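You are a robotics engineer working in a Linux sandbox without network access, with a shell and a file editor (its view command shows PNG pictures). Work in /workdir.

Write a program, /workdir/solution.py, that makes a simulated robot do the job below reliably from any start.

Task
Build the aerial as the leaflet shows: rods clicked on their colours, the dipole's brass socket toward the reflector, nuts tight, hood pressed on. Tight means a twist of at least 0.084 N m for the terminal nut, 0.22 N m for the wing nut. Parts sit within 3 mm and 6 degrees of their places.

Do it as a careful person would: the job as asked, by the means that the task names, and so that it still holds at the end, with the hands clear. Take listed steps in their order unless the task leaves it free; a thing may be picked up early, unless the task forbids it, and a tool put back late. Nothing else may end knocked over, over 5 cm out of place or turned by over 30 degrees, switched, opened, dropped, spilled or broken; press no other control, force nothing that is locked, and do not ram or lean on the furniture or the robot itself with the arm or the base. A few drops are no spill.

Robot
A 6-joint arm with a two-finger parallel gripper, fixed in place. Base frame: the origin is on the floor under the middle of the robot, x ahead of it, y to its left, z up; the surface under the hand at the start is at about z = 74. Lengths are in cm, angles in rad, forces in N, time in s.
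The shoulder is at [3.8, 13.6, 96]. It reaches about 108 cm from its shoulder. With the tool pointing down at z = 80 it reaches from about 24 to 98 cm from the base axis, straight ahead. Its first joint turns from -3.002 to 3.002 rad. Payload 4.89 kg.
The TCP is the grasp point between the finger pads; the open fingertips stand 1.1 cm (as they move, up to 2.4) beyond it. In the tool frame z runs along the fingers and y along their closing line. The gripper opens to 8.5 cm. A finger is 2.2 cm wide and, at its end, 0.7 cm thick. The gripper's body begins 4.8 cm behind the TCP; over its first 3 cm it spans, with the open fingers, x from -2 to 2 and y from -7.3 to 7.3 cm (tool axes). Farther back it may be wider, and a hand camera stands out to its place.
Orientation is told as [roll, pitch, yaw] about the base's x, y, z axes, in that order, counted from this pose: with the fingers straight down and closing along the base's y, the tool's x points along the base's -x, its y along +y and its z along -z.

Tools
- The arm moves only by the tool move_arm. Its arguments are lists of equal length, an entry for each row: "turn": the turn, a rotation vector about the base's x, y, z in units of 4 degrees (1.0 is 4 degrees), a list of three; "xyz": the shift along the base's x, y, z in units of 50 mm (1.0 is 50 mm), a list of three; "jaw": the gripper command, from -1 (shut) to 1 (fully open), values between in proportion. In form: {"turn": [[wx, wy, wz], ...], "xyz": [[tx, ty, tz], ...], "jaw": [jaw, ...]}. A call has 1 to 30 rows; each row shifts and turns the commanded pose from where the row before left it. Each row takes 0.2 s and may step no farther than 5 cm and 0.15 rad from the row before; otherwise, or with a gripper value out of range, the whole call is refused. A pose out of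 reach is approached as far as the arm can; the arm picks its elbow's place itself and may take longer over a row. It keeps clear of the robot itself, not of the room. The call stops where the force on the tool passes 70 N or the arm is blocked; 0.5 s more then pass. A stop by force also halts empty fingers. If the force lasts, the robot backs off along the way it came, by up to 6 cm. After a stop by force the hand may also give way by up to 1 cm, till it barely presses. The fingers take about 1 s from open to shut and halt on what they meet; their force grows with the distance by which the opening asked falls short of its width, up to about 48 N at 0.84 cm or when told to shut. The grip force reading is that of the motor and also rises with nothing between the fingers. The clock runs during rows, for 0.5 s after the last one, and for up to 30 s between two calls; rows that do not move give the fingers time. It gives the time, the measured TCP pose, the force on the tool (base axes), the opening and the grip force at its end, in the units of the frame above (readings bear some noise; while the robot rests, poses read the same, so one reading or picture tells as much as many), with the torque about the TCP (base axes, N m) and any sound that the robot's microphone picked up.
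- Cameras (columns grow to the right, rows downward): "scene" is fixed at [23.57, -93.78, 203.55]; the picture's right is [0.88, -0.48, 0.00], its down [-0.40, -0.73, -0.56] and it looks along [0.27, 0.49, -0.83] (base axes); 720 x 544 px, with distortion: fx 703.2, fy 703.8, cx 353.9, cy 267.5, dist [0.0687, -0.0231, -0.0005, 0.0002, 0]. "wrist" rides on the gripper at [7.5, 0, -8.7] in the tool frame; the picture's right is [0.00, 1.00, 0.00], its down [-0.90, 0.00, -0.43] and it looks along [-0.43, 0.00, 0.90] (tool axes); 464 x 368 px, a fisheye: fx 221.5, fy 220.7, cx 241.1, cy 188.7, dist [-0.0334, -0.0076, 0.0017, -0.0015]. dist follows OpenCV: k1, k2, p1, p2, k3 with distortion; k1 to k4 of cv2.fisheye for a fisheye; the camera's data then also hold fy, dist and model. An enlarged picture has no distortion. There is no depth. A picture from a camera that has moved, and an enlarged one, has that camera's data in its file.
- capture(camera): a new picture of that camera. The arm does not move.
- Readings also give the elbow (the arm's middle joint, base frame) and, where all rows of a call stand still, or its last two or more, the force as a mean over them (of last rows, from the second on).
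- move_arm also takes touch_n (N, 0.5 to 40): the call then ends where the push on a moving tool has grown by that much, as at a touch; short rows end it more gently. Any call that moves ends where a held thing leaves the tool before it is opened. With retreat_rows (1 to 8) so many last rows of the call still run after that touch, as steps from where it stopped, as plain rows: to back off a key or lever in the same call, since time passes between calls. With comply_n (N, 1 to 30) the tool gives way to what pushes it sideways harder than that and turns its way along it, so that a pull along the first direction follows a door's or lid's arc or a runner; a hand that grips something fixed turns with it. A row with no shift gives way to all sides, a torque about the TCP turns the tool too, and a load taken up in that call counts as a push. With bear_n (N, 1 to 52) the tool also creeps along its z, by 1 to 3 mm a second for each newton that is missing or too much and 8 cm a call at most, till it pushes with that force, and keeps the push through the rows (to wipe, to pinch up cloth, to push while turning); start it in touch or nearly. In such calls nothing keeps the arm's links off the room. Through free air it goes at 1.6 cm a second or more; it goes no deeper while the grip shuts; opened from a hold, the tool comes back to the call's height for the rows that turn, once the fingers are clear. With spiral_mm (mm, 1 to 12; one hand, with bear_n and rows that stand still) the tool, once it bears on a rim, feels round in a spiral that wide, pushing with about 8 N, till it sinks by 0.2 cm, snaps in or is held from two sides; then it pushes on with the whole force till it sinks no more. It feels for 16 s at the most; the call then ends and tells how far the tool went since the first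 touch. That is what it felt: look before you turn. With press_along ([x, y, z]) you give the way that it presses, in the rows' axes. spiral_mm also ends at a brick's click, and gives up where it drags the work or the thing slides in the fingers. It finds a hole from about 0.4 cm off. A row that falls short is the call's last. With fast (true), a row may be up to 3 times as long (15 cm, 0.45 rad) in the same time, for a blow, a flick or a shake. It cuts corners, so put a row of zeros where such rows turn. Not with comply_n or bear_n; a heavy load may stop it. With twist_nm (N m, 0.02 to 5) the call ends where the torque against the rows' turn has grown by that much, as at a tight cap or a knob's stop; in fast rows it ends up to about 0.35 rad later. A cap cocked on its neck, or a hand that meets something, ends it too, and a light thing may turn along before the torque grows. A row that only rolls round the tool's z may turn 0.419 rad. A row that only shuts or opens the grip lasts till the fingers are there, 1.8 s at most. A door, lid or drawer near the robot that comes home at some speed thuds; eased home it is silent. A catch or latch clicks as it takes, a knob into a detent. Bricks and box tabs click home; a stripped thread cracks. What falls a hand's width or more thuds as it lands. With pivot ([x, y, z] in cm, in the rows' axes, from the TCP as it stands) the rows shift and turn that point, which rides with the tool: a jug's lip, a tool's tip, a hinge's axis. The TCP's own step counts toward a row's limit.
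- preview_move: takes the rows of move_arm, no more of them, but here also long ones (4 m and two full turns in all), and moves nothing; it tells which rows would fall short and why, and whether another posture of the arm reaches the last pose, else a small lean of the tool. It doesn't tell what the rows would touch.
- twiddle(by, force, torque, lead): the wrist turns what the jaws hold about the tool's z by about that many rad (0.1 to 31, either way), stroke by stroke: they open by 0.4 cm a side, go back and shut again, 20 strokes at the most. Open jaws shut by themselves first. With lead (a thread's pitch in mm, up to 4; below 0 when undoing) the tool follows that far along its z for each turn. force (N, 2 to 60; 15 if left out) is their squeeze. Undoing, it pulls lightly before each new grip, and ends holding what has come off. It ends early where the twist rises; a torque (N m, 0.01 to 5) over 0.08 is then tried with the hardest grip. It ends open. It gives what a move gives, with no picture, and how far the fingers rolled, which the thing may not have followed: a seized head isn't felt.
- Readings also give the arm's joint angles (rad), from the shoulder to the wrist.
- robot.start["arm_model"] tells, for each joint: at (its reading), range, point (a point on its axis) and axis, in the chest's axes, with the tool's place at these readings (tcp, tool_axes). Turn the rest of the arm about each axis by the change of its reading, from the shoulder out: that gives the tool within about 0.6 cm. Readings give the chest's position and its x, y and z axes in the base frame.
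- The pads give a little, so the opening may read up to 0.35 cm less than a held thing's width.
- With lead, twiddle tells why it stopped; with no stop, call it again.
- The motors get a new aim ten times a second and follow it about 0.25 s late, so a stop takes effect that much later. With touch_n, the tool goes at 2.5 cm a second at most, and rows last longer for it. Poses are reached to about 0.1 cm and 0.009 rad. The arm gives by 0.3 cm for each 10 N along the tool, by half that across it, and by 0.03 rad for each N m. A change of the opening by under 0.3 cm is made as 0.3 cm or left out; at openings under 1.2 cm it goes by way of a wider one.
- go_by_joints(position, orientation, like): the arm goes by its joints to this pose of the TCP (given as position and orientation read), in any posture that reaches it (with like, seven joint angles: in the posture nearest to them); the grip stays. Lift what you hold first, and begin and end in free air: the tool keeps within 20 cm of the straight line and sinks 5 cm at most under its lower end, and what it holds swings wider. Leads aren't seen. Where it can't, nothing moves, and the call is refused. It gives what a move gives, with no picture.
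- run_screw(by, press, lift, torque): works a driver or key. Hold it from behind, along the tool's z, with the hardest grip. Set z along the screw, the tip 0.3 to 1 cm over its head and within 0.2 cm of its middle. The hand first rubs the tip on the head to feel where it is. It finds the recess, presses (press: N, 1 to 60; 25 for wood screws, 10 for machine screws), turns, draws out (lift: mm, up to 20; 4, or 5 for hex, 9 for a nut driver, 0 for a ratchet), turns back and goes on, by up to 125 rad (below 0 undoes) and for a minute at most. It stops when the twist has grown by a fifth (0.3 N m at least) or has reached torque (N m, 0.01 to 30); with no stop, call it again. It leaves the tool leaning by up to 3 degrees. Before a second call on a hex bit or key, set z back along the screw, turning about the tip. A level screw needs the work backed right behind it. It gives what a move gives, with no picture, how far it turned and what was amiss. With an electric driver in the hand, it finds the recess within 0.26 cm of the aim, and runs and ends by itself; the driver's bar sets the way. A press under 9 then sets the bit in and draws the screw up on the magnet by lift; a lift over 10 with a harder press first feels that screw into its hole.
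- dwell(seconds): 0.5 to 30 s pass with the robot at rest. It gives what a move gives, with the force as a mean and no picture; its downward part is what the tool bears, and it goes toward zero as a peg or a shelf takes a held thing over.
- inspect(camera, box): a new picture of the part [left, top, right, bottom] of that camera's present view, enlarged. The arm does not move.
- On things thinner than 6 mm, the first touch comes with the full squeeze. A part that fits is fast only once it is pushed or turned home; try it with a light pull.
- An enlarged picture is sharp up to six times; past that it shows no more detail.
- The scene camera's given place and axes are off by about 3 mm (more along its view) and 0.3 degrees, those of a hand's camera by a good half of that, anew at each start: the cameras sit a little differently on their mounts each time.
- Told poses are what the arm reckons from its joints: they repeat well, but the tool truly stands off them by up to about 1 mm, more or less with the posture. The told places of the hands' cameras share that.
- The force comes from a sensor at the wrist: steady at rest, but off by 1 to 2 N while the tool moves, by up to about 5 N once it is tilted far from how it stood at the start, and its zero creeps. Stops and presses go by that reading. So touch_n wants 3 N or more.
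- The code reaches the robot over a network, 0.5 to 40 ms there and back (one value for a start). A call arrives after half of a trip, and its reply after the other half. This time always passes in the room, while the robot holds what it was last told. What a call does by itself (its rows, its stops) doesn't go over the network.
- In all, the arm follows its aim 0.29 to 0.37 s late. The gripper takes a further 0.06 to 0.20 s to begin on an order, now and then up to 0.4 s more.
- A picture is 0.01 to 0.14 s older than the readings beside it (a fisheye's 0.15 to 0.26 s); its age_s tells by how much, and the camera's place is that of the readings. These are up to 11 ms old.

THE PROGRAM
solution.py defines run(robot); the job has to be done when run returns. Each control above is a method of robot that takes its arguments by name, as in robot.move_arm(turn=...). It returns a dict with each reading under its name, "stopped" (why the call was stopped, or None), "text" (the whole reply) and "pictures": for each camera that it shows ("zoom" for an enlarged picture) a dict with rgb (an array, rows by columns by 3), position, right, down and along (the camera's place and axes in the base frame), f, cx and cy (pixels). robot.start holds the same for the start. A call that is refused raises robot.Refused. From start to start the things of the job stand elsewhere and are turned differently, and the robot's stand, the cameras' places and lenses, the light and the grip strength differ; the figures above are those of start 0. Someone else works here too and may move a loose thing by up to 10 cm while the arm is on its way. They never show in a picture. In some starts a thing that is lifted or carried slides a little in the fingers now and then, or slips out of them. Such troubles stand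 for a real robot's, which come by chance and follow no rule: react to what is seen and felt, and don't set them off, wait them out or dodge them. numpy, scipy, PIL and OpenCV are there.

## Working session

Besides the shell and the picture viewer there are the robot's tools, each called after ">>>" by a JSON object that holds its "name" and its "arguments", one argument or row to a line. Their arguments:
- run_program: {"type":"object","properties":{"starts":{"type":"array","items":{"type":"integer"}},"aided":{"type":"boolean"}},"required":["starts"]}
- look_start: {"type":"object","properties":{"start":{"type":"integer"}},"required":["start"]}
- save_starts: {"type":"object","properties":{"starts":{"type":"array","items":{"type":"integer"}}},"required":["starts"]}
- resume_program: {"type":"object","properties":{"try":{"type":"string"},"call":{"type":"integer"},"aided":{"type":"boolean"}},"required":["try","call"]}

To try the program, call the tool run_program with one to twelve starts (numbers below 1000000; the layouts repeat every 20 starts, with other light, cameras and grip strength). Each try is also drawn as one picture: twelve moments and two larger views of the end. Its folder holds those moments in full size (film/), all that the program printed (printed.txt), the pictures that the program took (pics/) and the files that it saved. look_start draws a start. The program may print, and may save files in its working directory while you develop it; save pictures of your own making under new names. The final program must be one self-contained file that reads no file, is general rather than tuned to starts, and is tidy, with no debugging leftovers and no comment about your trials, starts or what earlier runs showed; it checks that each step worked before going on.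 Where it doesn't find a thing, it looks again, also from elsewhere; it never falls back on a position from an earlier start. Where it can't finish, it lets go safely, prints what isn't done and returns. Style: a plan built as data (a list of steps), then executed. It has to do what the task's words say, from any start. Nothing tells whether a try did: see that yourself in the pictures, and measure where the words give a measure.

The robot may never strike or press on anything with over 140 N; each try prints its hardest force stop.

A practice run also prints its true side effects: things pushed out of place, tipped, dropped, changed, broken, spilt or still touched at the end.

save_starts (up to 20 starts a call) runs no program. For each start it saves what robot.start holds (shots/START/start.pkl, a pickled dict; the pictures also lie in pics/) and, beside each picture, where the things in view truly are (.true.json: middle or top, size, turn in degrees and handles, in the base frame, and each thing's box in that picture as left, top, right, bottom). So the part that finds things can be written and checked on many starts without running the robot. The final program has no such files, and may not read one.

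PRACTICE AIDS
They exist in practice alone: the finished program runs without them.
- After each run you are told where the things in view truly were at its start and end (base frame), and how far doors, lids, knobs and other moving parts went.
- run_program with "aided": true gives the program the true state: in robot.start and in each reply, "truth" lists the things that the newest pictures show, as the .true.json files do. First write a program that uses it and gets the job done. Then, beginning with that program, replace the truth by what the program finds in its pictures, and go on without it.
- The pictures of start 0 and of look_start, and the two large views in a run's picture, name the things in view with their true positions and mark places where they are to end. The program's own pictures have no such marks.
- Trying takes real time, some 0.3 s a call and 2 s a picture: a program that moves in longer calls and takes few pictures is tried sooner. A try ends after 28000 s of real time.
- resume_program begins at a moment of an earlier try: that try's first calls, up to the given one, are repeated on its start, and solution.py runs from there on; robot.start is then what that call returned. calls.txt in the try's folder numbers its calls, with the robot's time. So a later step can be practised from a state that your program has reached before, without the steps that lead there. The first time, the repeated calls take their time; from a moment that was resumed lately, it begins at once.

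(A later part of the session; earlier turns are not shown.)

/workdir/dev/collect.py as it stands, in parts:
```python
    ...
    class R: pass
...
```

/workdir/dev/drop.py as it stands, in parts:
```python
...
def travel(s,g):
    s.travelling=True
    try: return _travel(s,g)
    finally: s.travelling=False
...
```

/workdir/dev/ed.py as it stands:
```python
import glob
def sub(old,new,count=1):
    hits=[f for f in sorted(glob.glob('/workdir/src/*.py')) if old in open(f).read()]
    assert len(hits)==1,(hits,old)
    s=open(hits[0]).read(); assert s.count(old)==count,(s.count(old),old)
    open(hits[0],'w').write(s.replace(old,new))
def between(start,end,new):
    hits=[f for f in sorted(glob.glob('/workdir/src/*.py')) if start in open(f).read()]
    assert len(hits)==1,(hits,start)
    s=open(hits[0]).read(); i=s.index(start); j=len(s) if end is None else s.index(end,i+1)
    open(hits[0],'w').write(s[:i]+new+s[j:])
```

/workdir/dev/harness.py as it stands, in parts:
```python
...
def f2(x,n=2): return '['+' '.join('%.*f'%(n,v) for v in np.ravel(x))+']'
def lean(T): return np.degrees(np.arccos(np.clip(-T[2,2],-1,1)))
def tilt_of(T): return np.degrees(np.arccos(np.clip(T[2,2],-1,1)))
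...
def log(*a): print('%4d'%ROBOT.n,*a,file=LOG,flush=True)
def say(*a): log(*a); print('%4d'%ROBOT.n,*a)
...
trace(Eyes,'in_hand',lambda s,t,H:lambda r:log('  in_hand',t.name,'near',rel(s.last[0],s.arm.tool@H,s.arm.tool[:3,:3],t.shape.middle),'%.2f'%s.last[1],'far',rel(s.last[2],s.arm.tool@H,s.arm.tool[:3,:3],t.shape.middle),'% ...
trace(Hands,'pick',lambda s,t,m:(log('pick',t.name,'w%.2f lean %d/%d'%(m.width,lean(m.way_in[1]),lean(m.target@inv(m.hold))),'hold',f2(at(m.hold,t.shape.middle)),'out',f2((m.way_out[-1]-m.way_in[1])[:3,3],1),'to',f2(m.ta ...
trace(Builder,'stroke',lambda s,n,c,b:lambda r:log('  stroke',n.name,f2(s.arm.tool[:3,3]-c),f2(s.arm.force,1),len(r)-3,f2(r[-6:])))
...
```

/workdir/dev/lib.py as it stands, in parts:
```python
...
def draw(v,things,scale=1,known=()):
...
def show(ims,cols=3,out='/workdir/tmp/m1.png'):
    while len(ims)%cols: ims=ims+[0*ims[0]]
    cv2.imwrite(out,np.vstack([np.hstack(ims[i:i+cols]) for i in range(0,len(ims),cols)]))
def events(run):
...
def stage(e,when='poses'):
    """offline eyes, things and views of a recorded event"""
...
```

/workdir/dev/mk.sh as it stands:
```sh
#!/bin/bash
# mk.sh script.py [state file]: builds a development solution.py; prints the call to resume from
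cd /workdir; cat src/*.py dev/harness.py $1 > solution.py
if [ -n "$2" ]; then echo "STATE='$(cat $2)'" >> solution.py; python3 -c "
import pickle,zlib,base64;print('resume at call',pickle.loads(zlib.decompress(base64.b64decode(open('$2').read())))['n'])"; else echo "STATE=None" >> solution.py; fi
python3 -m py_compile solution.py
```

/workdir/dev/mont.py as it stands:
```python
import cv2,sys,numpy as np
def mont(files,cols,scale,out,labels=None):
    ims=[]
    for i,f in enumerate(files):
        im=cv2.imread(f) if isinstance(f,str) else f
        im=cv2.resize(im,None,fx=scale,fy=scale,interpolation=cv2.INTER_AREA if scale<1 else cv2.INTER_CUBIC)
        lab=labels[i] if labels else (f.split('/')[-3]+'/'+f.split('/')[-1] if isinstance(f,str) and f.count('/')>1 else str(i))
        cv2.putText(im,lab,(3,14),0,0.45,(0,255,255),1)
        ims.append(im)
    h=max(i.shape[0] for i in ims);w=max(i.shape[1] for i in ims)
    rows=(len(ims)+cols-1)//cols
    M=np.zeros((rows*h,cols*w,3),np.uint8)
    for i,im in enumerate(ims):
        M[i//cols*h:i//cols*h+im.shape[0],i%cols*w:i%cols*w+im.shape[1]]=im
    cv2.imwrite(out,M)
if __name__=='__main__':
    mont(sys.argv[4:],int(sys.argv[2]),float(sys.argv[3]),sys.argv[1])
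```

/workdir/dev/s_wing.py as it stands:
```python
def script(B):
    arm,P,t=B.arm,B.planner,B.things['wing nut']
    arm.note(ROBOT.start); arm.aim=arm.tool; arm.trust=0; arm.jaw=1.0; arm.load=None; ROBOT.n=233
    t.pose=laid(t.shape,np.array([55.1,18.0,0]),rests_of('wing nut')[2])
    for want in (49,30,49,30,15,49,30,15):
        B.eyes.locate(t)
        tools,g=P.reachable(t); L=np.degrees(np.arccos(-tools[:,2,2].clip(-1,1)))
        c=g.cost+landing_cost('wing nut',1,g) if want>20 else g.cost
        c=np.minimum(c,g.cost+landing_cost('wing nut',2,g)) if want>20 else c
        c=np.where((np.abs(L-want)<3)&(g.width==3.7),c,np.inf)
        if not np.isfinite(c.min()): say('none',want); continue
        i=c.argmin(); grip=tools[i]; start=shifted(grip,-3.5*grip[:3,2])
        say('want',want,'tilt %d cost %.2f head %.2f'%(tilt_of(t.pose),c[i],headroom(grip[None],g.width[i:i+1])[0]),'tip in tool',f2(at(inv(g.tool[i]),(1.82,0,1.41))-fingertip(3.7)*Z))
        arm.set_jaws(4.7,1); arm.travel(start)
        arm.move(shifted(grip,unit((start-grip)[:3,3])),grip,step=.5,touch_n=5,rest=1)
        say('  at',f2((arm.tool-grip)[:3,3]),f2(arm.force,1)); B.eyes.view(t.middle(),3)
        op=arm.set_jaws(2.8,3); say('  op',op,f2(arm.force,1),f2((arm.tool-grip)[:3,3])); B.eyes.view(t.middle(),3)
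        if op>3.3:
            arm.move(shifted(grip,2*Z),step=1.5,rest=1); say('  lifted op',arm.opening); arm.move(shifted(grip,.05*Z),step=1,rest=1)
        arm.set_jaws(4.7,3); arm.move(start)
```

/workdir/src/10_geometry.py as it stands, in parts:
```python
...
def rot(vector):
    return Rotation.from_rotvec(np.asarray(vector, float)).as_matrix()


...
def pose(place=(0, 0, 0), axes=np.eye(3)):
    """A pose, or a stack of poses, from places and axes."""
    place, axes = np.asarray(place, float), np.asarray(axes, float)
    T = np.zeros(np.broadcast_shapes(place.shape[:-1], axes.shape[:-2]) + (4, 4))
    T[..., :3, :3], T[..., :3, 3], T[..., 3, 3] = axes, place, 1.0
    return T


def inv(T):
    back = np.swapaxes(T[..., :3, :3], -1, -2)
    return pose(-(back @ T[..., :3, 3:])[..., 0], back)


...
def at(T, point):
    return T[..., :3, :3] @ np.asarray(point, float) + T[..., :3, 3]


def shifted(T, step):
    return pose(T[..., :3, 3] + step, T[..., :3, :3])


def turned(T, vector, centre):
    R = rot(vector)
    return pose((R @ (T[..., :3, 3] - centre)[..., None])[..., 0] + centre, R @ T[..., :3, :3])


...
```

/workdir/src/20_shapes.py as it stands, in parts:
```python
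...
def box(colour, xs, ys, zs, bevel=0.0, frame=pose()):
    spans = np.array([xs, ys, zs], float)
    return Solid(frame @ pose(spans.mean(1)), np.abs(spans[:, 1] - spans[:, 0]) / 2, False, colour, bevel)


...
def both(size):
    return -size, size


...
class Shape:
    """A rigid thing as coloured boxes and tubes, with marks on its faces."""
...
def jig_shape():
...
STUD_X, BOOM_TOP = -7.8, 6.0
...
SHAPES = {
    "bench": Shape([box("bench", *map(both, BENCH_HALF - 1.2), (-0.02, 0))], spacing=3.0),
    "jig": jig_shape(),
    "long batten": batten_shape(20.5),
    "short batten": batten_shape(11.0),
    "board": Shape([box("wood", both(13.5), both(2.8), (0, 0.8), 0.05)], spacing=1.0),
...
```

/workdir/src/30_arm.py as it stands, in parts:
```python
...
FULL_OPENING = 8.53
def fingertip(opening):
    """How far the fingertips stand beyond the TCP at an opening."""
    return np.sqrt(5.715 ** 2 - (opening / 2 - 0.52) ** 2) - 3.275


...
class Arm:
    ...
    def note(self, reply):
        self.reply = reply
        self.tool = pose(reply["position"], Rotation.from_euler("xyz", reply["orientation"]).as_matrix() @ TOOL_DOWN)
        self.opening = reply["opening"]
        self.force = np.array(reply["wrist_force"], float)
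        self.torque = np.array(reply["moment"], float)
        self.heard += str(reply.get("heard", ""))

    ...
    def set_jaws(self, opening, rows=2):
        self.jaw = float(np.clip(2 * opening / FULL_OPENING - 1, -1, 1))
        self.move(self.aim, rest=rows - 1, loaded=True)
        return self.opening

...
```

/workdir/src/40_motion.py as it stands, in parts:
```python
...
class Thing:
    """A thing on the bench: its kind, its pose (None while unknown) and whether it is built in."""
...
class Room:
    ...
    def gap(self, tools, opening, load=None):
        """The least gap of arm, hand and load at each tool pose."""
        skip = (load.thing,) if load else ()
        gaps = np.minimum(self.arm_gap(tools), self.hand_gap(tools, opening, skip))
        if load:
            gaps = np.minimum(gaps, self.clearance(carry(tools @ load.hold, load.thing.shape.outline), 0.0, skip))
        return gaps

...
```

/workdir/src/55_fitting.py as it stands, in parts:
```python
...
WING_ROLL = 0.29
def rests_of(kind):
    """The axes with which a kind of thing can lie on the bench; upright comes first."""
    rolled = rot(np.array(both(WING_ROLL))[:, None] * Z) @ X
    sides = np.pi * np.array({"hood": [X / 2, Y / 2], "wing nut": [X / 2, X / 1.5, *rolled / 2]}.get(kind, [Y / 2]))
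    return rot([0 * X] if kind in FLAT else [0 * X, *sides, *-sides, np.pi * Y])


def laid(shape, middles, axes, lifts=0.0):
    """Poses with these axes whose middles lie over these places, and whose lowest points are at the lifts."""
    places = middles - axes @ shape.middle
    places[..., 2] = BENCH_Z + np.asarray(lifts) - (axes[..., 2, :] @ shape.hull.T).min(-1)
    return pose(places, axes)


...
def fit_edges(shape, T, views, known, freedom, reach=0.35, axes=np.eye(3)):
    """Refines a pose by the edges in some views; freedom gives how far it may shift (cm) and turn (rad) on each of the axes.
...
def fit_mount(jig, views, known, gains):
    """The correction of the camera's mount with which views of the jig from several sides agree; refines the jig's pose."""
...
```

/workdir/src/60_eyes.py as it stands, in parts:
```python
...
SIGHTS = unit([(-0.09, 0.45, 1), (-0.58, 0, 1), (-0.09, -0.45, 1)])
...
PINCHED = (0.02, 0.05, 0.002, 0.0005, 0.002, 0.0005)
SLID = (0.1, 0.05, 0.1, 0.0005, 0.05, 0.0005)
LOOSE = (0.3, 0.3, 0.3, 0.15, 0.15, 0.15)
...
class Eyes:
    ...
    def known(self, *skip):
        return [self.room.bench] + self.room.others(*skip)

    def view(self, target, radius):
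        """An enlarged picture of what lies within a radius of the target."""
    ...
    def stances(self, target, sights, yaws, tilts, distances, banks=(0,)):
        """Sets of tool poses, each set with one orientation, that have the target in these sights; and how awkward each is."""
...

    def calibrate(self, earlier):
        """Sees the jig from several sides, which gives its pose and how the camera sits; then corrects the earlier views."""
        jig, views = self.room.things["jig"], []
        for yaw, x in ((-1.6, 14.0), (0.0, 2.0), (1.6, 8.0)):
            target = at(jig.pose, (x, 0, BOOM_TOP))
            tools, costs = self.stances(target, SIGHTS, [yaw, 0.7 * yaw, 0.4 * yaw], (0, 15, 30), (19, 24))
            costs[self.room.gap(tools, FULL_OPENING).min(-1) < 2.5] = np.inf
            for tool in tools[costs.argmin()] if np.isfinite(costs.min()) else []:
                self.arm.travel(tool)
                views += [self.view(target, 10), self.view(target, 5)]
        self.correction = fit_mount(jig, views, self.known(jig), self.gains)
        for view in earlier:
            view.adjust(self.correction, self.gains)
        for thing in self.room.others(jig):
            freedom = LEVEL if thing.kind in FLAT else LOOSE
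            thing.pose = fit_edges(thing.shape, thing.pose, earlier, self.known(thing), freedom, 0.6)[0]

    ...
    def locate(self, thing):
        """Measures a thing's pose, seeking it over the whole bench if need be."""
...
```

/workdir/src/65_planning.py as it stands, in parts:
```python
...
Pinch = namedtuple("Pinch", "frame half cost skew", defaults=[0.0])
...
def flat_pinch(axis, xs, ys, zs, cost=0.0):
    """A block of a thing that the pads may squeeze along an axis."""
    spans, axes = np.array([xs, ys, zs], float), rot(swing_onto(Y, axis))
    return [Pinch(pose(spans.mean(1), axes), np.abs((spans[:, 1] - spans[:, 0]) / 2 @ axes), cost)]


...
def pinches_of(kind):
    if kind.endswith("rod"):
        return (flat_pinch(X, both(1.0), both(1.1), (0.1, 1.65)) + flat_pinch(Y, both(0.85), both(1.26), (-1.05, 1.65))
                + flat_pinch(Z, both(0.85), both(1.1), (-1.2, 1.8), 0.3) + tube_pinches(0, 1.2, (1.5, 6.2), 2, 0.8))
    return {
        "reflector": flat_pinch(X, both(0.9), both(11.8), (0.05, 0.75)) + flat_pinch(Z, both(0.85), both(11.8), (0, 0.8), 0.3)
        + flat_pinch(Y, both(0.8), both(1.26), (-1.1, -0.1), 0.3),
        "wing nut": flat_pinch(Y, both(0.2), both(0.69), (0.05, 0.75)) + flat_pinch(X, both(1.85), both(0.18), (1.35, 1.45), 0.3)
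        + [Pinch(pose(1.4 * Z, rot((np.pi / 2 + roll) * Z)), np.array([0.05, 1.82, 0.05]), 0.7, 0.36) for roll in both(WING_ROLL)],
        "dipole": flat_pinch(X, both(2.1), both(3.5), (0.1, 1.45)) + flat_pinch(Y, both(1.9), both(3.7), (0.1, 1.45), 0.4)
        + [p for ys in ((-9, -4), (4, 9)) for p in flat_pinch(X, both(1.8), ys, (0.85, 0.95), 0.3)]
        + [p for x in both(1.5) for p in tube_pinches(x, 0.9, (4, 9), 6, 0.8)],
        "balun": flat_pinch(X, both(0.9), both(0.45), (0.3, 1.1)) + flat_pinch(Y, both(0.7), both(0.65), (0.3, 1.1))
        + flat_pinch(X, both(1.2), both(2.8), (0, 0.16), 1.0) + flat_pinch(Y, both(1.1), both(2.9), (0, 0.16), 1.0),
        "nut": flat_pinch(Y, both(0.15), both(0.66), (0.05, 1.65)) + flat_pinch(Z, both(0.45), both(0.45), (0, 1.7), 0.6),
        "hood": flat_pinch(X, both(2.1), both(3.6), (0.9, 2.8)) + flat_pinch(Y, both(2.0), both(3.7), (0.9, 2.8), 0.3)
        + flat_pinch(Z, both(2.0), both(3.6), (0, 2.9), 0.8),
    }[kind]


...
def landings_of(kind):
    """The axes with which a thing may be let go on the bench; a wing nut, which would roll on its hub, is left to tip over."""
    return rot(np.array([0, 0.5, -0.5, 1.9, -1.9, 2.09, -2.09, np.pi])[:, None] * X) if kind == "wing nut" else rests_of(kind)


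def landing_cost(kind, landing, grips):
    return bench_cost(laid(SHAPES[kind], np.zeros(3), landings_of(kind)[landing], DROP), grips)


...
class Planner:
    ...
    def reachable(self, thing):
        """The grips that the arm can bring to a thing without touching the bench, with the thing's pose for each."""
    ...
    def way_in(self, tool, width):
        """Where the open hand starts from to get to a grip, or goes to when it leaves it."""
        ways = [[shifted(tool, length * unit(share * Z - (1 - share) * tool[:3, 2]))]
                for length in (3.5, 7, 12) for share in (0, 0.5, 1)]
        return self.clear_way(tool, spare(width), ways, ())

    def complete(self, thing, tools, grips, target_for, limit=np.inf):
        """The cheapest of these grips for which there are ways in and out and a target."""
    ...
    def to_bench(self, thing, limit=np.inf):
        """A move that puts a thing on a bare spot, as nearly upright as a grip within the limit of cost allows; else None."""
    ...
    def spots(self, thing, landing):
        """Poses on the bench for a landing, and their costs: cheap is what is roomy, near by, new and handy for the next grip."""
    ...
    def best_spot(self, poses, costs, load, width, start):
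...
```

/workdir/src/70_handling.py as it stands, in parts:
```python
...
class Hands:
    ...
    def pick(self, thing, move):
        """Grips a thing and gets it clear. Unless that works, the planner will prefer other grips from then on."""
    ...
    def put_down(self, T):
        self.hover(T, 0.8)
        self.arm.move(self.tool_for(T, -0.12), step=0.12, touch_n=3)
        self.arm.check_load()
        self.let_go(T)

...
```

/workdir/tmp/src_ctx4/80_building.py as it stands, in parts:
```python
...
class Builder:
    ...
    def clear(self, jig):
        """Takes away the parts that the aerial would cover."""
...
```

View /workdir/tmp/m1.png

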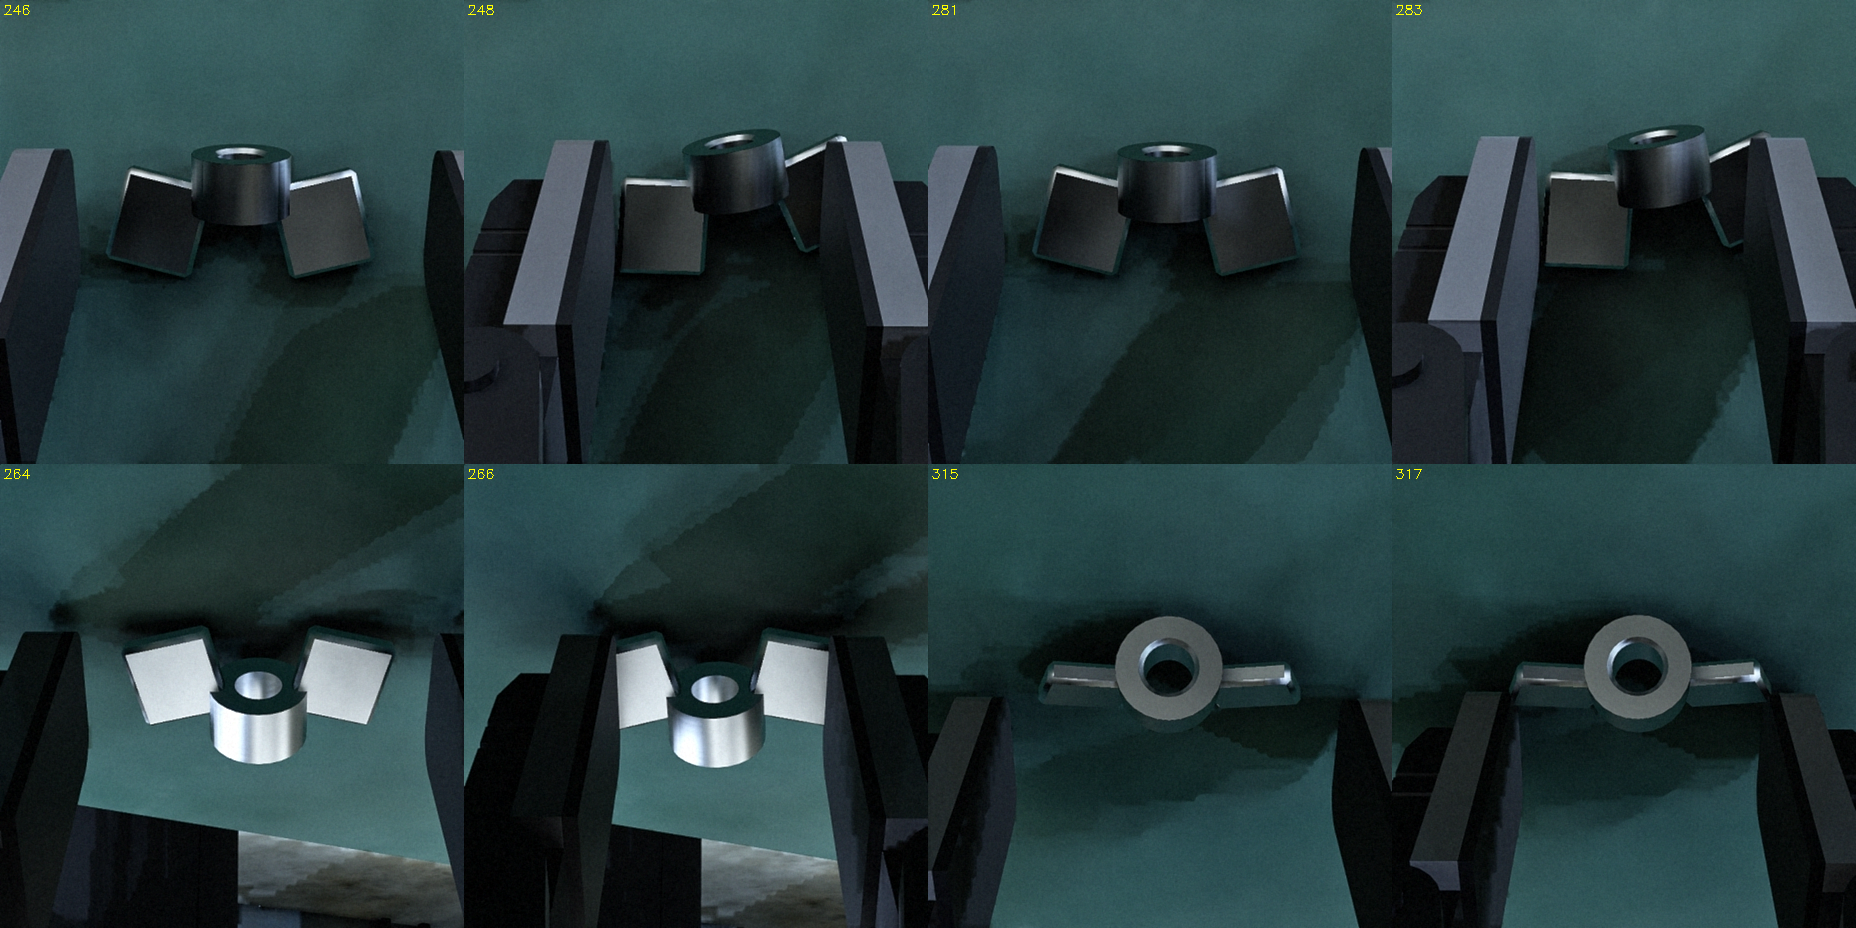

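```bash
cd /workdir; cat > dev/offs.py <<'EOF'
import sys,re,numpy as np
for run in sys.argv[1:]:
    try: L=open(run+'/log.txt').read()
    except: continue
    y=np.array([float(m.group(1)) for m in re.finditer(r'in_hand .* near \[\S+ (\S+) \S+\]',L)])
    e=np.array([[float(v) for v in m.groups()] for m in re.finditer(r'study .* True .* ERR \[(\S+) (\S+) (\S+)\]',L)])
    if len(y)>3: print(run[5:],len(y),'y median %.2f mad %.2f'%(np.median(y),np.median(np.abs(y-np.median(y)))),'study err',np.median(e,0).round(2) if len(e) else '')
EOF
python3 dev/offs.py runs/04[2-5]_* runs/050_*; python3 - <<'EOF'
import pickle,glob,numpy as np,base64,zlib
from scipy.spatial.transform import Rotation as R
for r in sorted(glob.glob('/workdir/runs/050_*')+glob.glob('/workdir/runs/044_*')):
    d=pickle.loads(zlib.decompress(base64.b64decode(open(r+'/state_00.txt').read()))); C=d['e']['correction']; m=d['e']['mount']
    print(r[-8:],'cam shift',((C@m)[:3,3]-m[:3,3]).round(2),'turn',np.degrees(R.from_matrix(C[:3,:3]).as_rotvec()).round(2),'tcp moved',(C[:3,3]+C[:3,2]*2).round(2))
EOF
```

```text
042_start71 23 y median -0.03 mad 0.02 study err [-0.07 -0.01  0.  ]
042_start72 22 y median 0.00 mad 0.03 study err [0.12 0.03 0.01]
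042_start73 24 y median -0.03 mad 0.06 study err [-0.08  0.04  0.01]
042_start75 21 y median 0.12 mad 0.03 study err [-0.08  0.12  0.  ]
042_start76 17 y median -0.04 mad 0.03 study err [ 0.03 -0.08  0.  ]
044_start74 25 y median -0.07 mad 0.02 study err [ 0.05 -0.08  0.  ]
044_start77 22 y median 0.00 mad 0.02 study err [0.13 0.08 0.01]
044_start78 24 y median -0.02 mad 0.04 study err [-0.12 -0.01  0.01]
044_start79 23 y median -0.08 mad 0.03 study err [-0.08 -0.05  0.01]
044_start80 22 y median 0.03 mad 0.03 study err [-0.04  0.07  0.01]
045_start76 19 y median -0.05 mad 0.02 study err [-0.01 -0.06  0.  ]
045_start81 16 y median 0.07 mad 0.02 study err [-0.03  0.11  0.  ]
045_start84 5 y median -0.04 mad 0.01 study err [0.   0.16 0.  ]
045_start86 20 y median 0.06 mad 0.02 study err [0.02 0.1  0.02]
045_start88 22 y median -0.08 mad 0.02 study err [-0.01 -0.11  0.01]
045_start89 25 y median 0.06 mad 0.04 study err [-0.08  0.1   0.  ]
045_start90 23 y median -0.02 mad 0.02 study err [ 0.03 -0.03  0.  ]
045_start96 22 y median 0.04 mad 0.02 study err 
050_start101 28 y median 0.00 mad 0.03 study err [-0.07 -0.13  0.01]
050_start102 23 y median -0.07 mad 0.02 study err [-0.02 -0.03  0.01]
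050_start104 31 y median -0.03 mad 0.02 study err [ 0.12 -0.06  0.01]
050_start105 27 y median 0.08 mad 0.04 study err [0.   0.15 0.  ]
_start74 cam shift [-0.21 -0.05 -0.1 ] turn [-0.03 -0.1   0.05] tcp moved [-0.22 -0.06  1.89]
_start76 cam shift [ 0.05  0.03 -0.13] turn [0.09 0.06 0.01] tcp moved [0.06 0.01 1.87]
_start77 cam shift [ 0.11 -0.09 -0.29] turn [ 0.06 -0.04  0.01] tcp moved [ 0.1  -0.1   1.71]
_start78 cam shift [ 0.08  0.01 -0.26] turn [-0.    0.04 -0.01] tcp moved [0.08 0.02 1.75]
_start79 cam shift [ 0.07 -0.06 -0.08] turn [ 0.03 -0.05 -0.19] tcp moved [ 0.06 -0.04  1.92]
_start80 cam shift [ 0.06 -0.1  -0.48] turn [0.11 0.05 0.21] tcp moved [ 0.07 -0.14  1.53]
start101 cam shift [-0.14 -0.05 -0.05] turn [ 0.04 -0.09  0.01] tcp moved [-0.16 -0.06  1.94]
start102 cam shift [-0.16  0.03 -0.01] turn [ 0.05 -0.02 -0.31] tcp moved [-0.16  0.06  1.99]
start103 cam shift [ 0.1   0.18 -0.47] turn [ 0.04 -0.08  0.03] tcp moved [0.09 0.17 1.52]
start104 cam shift [ 0.1   0.06 -0.39] turn [ 0.01 -0.06 -0.02] tcp moved [0.09 0.06 1.61]
start105 cam shift [ 0.06 -0.08 -0.07] turn [ 0.12  0.02 -0.23] tcp moved [ 0.07 -0.08  1.94]
start107 cam shift [-0.16 -0.04 -0.23] turn [ 0.04 -0.02 -0.07] tcp moved [-0.16 -0.04  1.77]
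```

```bash
cd /workdir; cat > dev/t57.py <<'EOF'
# finger pads seen in recorded pictures: offset of the camera
exec(open('/workdir/dev/lib.py').read())
import re
np.set_printoptions(precision=2,suppress=True,floatmode='fixed',sign=' ')
def pads(opening):
    tip,y=fingertip(opening),opening/2
    return Shape([box("black",both(1.1),(s*y,s*(y+0.7)),(tip-1.8,tip)) for s in both(1)],spacing=0.3)
ims=[]
for run in sys.argv[1:]:
    EV=[e for e in events(run) if e['what']=='still_there' and None not in e['files']][:8]; out=[]
    for e in EV:
        E,TH,V=stage(e,'poses'); v=V[0]; sh=pads(v.opening); v.expect=lambda k:(np.full(v.bins.shape,np.inf,np.float32),0)
        T,share=fit_edges(sh,v.tool,[v],[],(0.3,0.3,0.001,1e-4,1e-4,1e-4),0.3,v.tool[:3,:3]); out.append([*(inv(v.tool)@T)[:2,3],share])
        if len(out)==2:
            t=Thing('nut'); t.shape=sh; t.pose=T; ims.append(draw(v,[t]))
    L=open(run+'/log.txt').read(); y=np.array([[float(x) for x in m.groups()] for m in re.finditer(r'in_hand .* near \[(\S+) (\S+) \S+\]',L)])
    out=np.array(out); print(run[-3:],'pads',np.median(out,0),'sd',out.std(0)[:2],'in hand',np.median(y,0),flush=True)
show(ims[:8],4)
EOF
timeout 550 python3 dev/t57.py runs/042_start7[1235] runs/044_start7[4789] runs/045_start8[1689] runs/050_start10[1245]
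```

```text
t71 pads [-0.04 -0.06  0.31] sd [ 0.09  0.04] in hand [ 0.05 -0.03]
t72 pads [-0.12 -0.01  0.30] sd [ 0.09  0.05] in hand [-0.03  0.00]
t73 pads [-0.17 -0.06  0.34] sd [ 0.10  0.06] in hand [ 0.03 -0.03]
t75 pads [-0.12  0.10  0.32] sd [ 0.14  0.10] in hand [ 0.02  0.12]
t74 pads [-0.10 -0.06  0.37] sd [ 0.08  0.08] in hand [ 0.06 -0.07]
t77 pads [-0.13  0.03  0.35] sd [ 0.07  0.05] in hand [-0.03  0.00]
t78 pads [-0.01 -0.08  0.38] sd [ 0.16  0.04] in hand [ 0.01 -0.02]
t79 pads [-0.03 -0.08  0.33] sd [ 0.13  0.07] in hand [ 0.03 -0.08]
t81 pads [-0.13  0.04  0.30] sd [ 0.08  0.04] in hand [-0.07  0.07]
t86 pads [-0.12  0.06  0.30] sd [ 0.09  0.05] in hand [-0.02  0.06]
t88 pads [-0.14 -0.08  0.42] sd [ 0.08  0.02] in hand [ 0.03 -0.08]
t89 pads [-0.05  0.07  0.36] sd [ 0.08  0.05] in hand [ 0.01  0.06]
101 pads [-0.06 -0.07  0.34] sd [ 0.06  0.07] in hand [-0.02  0.00]
102 pads [-0.12 -0.04  0.36] sd [ 0.12  0.03] in hand [ 0.01 -0.07]
104 pads [-0.21 -0.02  0.34] sd [ 0.07  0.08] in hand [ 0.00 -0.03]
105 pads [-0.09  0.11  0.46] sd [ 0.11  0.05] in hand [ 0.00  0.08]
```

View /workdir/tmp/m1.png

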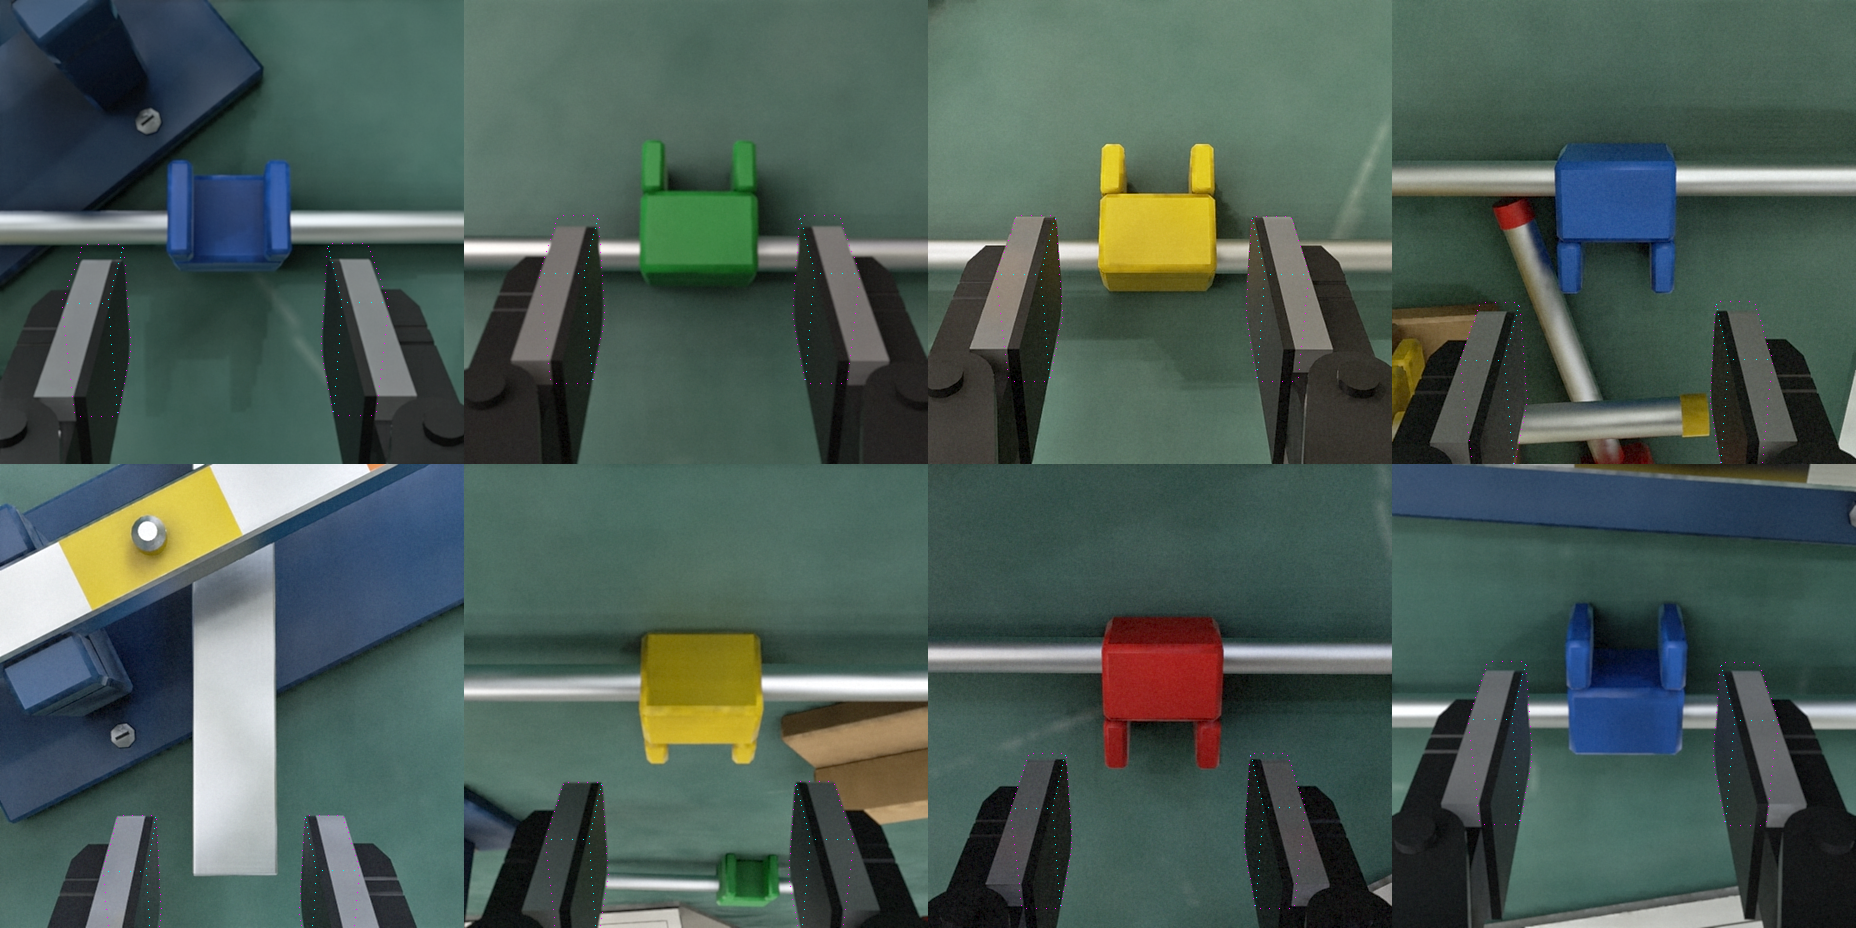

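```bash
cd /workdir; cat > /tmp/e1.py <<'EOF'
import sys; sys.path.insert(0,'/workdir/dev')
from ed import *
sub('''np.array([0.05, 1.82, 0.05]), 0.7, 0.36) for roll in both(WING_ROLL)],
''','''np.array([0.05, 1.82, 0.05]), 0.7, 0.36) for roll in both(WING_ROLL)]
        + [flat_pinch(Z, both(0.05), both(0.15), (0, 1.66), 0.5)[0]._replace(skew=0.7)],
''')
sub('''np.array([0, 0.5, -0.5, 1.9, -1.9, 2.09, -2.09, np.pi])''','''np.array([0, 0.5, -0.5, 1.57, -1.57, 2.09, -2.09, np.pi])''')
EOF
python3 /tmp/e1.py; cat > dev/s_wing2.py <<'EOF'
def script(B):
    arm,P,t=B.arm,B.planner,B.things['wing nut']
    arm.note(ROBOT.start); arm.aim=arm.tool; arm.trust=0; arm.jaw=1.0; arm.load=None; ROBOT.n=233
    B.eyes.correction=shifted(B.eyes.correction,-.09*Y)
    t.pose=laid(t.shape,np.array([55.1,18.0,0]),rests_of('wing nut')[2])
    for w in (3.7,1.66,1.66,3.7,1.66,3.7,1.66,3.7):
      try:
        B.eyes.locate(t); say('lies',f2(t.pose[2,:3]))
        tools,g=P.reachable(t); best=None
        cs=[np.where(np.abs(g.width-w)<.02,g.cost+landing_cost('wing nut',l,g),np.inf) for l in (3,4)]; l=int(np.argmin([c.min() for c in cs])); c=cs[l]
        if not np.isfinite(c.min()): say('none',w); continue
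        sp=P.spots(t,3+l); m=P.complete(t,tools,g._replace(cost=c),lambda *h:P.best_spot(*sp,*h))
        say('w',w,'cost %.2f'%c.min(),'lean %d/%d'%(lean(m.way_in[1]),lean(m.target@inv(m.hold))))
        B.hands.pick(t,m); B.hands.put_down(m.target)
      except Setback: pass
    B.eyes.locate(t); say('lies',f2(t.pose[2,:3]))
EOF
dev/mk.sh dev/s_wing2.py runs/050_start105/state_02.txt
```

```text
resume at call 118
```

>>> {"name": "resume_program", "arguments": {
  "try": "050_start105",
  "call": 233,
  "aided": true
}}

```text
start 105: the program ran to its end; ended at 476 s after 146 calls; force stops 0; side effects: none; picture: runs/052_start105/film.png
truly, at the start (base frame, cm): reflector bar middle [69.0, 24.5, 75.6], turned -67.0 degrees; balun board middle [59.0, 6.6, 74.6], turned 42.0 degrees; wing nut middle [72.7, 0.1, 74.7], turned -92.0 degrees; folded dipole middle [81.5, -12.7, 76.3], turned 96.0 degrees; terminal nut middle [61.0, -9.5, 74.6], turned 165.0 degrees; terminal nut middle [55.6, -2.6, 74.6], turned -134.0 degrees; weather hood middle [77.2, -32.5, 75.4], turned 118.0 degrees; director rod middle [59.9, 35.7, 75.0], turned -113.0 degrees; director rod middle [53.3, 51.1, 75.0], turned -21.0 degrees; director rod middle [86.4, 19.8, 75.0], turned 173.0 degrees; director rod middle [78.9, 53.8, 75.0], turned -62.0 degrees; director rod middle [68.6, 67.8, 75.0], turned 88.0 degrees; narrow board middle [68.3, -21.8, 74.4], turned -90.0 degrees; short batten middle [74.8, -11.0, 75.2], turned -87.0 degrees
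truly, at the end (base frame, cm): reflector bar middle [71.3, 37.8, 79.8], turned -89.0 degrees; balun board middle [59.0, 6.6, 74.6], turned 42.0 degrees; wing nut middle [55.2, 17.8, 74.7], turned -45.0 degrees; folded dipole middle [81.5, -12.7, 76.3], turned 96.0 degrees; terminal nut middle [61.0, -9.5, 74.6], turned 165.0 degrees; terminal nut middle [55.6, -2.6, 74.6], turned -134.0 degrees; weather hood middle [77.2, -32.5, 75.4], turned 118.0 degrees; director rod middle [61.2, 35.6, 75.0], turned -90.0 degrees; director rod middle [53.3, 51.1, 75.0], turned -21.0 degrees; director rod middle [86.4, 19.8, 75.0], turned 173.0 degrees; director rod middle [78.9, 53.8, 75.0], turned -62.0 degrees; director rod middle [68.6, 67.8, 75.0], turned 88.0 degrees; long batten middle [60.7, 49.2, 75.2], turned -89.0 degrees; short batten middle [74.8, -11.0, 75.2], turned -87.0 degrees; leaflet middle [103.3, 24.1, 87.3], turned -87.0 degrees
 242 lies [-0.00 0.87 -0.50]
 242 w 3.7 cost 1.25 lean 0/30
 264 lies [0.29 -0.96 -0.00]
 264 w 1.66 cost 1.23 lean 11/5
 286 lies [0.29 -0.96 -0.00]
 286 w 1.66 cost 1.20 lean 11/5
 308 lies [-0.29 0.96 -0.00]
 308 none 3.7
 317 lies [0.29 -0.96 0.00]
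 317 w 1.66 cost 1.20 lean 11/5
 339 lies [-0.29 -0.96 -0.00]
 339 none 3.7
 348 lies [-0.29 -0.96 -0.00]
 348 w 1.66 cost 1.19 lean 11/5
 370 lies [-0.29 -0.96 -0.00]
 370 none 3.7
 379 lies [0.29 0.96 -0.00]
```

```bash
cd /workdir; cat > /tmp/e1.py <<'EOF'
import sys; sys.path.insert(0,'/workdir/dev')
from ed import *
sub('''np.array([0, 0.5, -0.5, 1.57, -1.57, 2.09, -2.09, np.pi])''','''np.array([0, 0.5, -0.5, 1.9, -1.9, 2.09, -2.09, np.pi])''')
sub("both(0.18), (1.35, 1.45), 0.3)","both(0.18), (1.2, 1.3), 0.3)")
sub("Pinch(pose(1.4 * Z, rot(","Pinch(pose(1.25 * Z, rot(")
sub('''    "jig": jig_shape(),
''','''    "pad": Shape([box("black", both(1.1), both(0.36), (-1.85, -0.1))], spacing=0.3),
    "jig": jig_shape(),
''')
sub('''SLID = (''','''SIDEWAYS = (0.03, 0.3, 0.001, 0.0001, 0.0001, 0.0001)
SLID = (''')
between('''    def calibrate(self''','''        for view in earlier:''','''    def off_centre(self):
        """How far to the side of the tool's axis the camera shows the middle between the fingers."""
        tool, opening = self.arm.tool, self.arm.opening
        views = [self.view(at(tool, fingertip(opening) * Z), opening / 2 + 1.5)]
        pads = tool @ pose([(0, y, fingertip(opening)) for y in both(opening / 2 + 0.36)])
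        fits = [fit_edges(SHAPES["pad"], T, views, [], SIDEWAYS, 0.25, tool[:3, :3])[0] for T in pads]
        return np.mean((inv(tool) @ fits)[:, 1, 3])

    def calibrate(self, earlier):
        """Sees the jig from several sides, which gives its pose and how the camera sits; then corrects the earlier views."""
        jig, views = self.room.things["jig"], []
        for yaw, x in ((-1.6, 14.0), (0.0, 2.0), (1.6, 8.0)):
            target = at(jig.pose, (x, 0, BOOM_TOP))
            tools, costs = self.stances(target, SIGHTS, [yaw, 0.7 * yaw, 0.4 * yaw], (0, 15, 30), (19, 24))
            costs[self.room.gap(tools, FULL_OPENING).min(-1) < 2.5] = np.inf
            for tool in tools[costs.argmin()] if np.isfinite(costs.min()) else []:
                self.arm.travel(tool)
                views += [self.view(target, 10), self.view(target, 5)]
        self.correction = fit_mount(jig, views, self.known(jig), self.gains)
''')
EOF
python3 /tmp/e1.py; cat > dev/s_wing2.py <<'EOF'
def script(B):
    arm,P,t=B.arm,B.planner,B.things['wing nut']
    arm.note(ROBOT.start); arm.aim=arm.tool; arm.trust=0; arm.jaw=1.0; arm.load=None; ROBOT.n=233
    t.pose=laid(t.shape,np.array([55.1,18.0,0]),rests_of('wing nut')[2])
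    tool=arm.tool
    for op in (8.53,4,2.5):
        arm.set_jaws(op,6); out=[]
        for yaw in (-.6,0,.6):
            arm.travel(shifted(turned(tool,yaw*Z,tool[:3,3]),(5*yaw,0,5))); out.append(B.eyes.off_centre())
        say('op',op,f2(out,3))
    B.eyes.correction=shifted(B.eyes.correction,-np.median(out)*Y)
    LAND=landings_of('wing nut').copy()
    for l in (5,5,5,5,3,3,3,3,3,3):
      try:
        if l==3: landings_of('wing nut')[3:5]=rot(np.array([1.57,-1.57])[:,None]*X)
        B.eyes.locate(t); say('lies',f2(t.pose[2,:3]))
        m=P.to_bench(t,4); P.misses.clear(); P.dead_ends.clear()
        say('w',m.width,'lean %d/%d to tilt %d'%(lean(m.way_in[1]),lean(m.target@inv(m.hold)),tilt_of(m.target)))
        B.hands.pick(t,m); say('  held',arm.opening)
        B.hands.put_down(P.best_spot(*P.spots(t,l+int(t.pose[2,1]<0)),arm.load,m.width,arm.aim) if l==5 or m.width==3.7 else shifted(t.pose,0*Z))
      except Setback: pass
    B.eyes.locate(t); say('lies',f2(t.pose[2,:3]))
EOF
dev/mk.sh dev/s_wing2.py runs/050_start105/state_02.txt
```

```text
resume at call 118
```

>>> {"name": "resume_program", "arguments": {
  "try": "050_start105",
  "call": 233,
  "aided": true
}}

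```text
start 105: the program ran to its end; ended at 619 s after 237 calls; force stops 0; side effects: none; picture: runs/053_start105/film.png
truly, at the start (base frame, cm): reflector bar middle [69.0, 24.5, 75.6], turned -67.0 degrees; balun board middle [59.0, 6.6, 74.6], turned 42.0 degrees; wing nut middle [72.7, 0.1, 74.7], turned -92.0 degrees; folded dipole middle [81.5, -12.7, 76.3], turned 96.0 degrees; terminal nut middle [61.0, -9.5, 74.6], turned 165.0 degrees; terminal nut middle [55.6, -2.6, 74.6], turned -134.0 degrees; weather hood middle [77.2, -32.5, 75.4], turned 118.0 degrees; director rod middle [59.9, 35.7, 75.0], turned -113.0 degrees; director rod middle [53.3, 51.1, 75.0], turned -21.0 degrees; director rod middle [86.4, 19.8, 75.0], turned 173.0 degrees; director rod middle [78.9, 53.8, 75.0], turned -62.0 degrees; director rod middle [68.6, 67.8, 75.0], turned 88.0 degrees; narrow board middle [68.3, -21.8, 74.4], turned -90.0 degrees; short batten middle [74.8, -11.0, 75.2], turned -87.0 degrees
truly, at the end (base frame, cm): reflector bar middle [71.3, 37.8, 79.8], turned -89.0 degrees; balun board middle [59.0, 6.6, 74.6], turned 42.0 degrees; wing nut middle [51.2, 17.6, 74.7], turned -125.0 degrees; folded dipole middle [81.5, -12.7, 76.3], turned 96.0 degrees; terminal nut middle [61.0, -9.5, 74.6], turned 165.0 degrees; terminal nut middle [55.6, -2.6, 74.6], turned -134.0 degrees; director rod middle [61.2, 35.6, 75.0], turned -90.0 degrees; director rod middle [53.3, 51.1, 75.0], turned -21.0 degrees; director rod middle [86.4, 19.8, 75.0], turned 173.0 degrees; director rod middle [78.9, 53.8, 75.0], turned -62.0 degrees; director rod middle [68.6, 67.8, 75.0], turned 88.0 degrees; long batten middle [60.7, 49.2, 75.2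], turned -89.0 degrees
 240 op 8.53 [0.101 0.100 0.072]
 247 op 4 [0.103 0.107 0.066]
 254 op 2.5 [0.140 0.087 0.061]
 263 lies [-0.00 -0.87 -0.50]
 263 w 3.7 lean 54/36 to tilt 28
 269   held 3.73
 285 lies [0.00 0.87 -0.50]
 285 w 3.7 lean 55/36 to tilt 28
 291   held 3.73
 306 lies [0.00 0.87 -0.50]
 306 w 3.7 lean 55/36 to tilt 28
 312   held 3.73
 327 lies [0.00 0.87 -0.50]
 327 w 3.7 lean 54/36 to tilt 28
 333   held 3.73
 348 lies [-0.00 -0.87 -0.50]
 348 w 3.7 lean 55/36 to tilt 28
 354   held 3.73
 370 lies [-0.29 0.96 -0.00]
 370 w 3.64 lean 0/62 to tilt 28
 377 SETBACK the fingers did not close on the wing nut as they should op [4.65, 2.75, 4.65, 4.65]
 386 lies [-0.00 -0.87 -0.50]
 386 w 3.7 lean 54/36 to tilt 28
 392   held 3.73
 408 lies [0.29 -0.96 -0.00]
 408 w 3.64 lean 0/62 to tilt 28
 415 SETBACK the fingers did not close on the wing nut as they should op [4.65, 2.67, 4.65, 4.65]
 424 lies [0.29 -0.96 -0.00]
 424 w 3.64 lean 50/14 to tilt 28
 430   held 3.65
 445 lies [-0.29 0.96 0.00]
 445 w 3.64 lean 0/62 to tilt 28
 452 SETBACK the fingers did not close on the wing nut as they should op [4.65, 2.75, 4.67, 4.67]
 470 lies [-0.29 -0.96 0.00]
```

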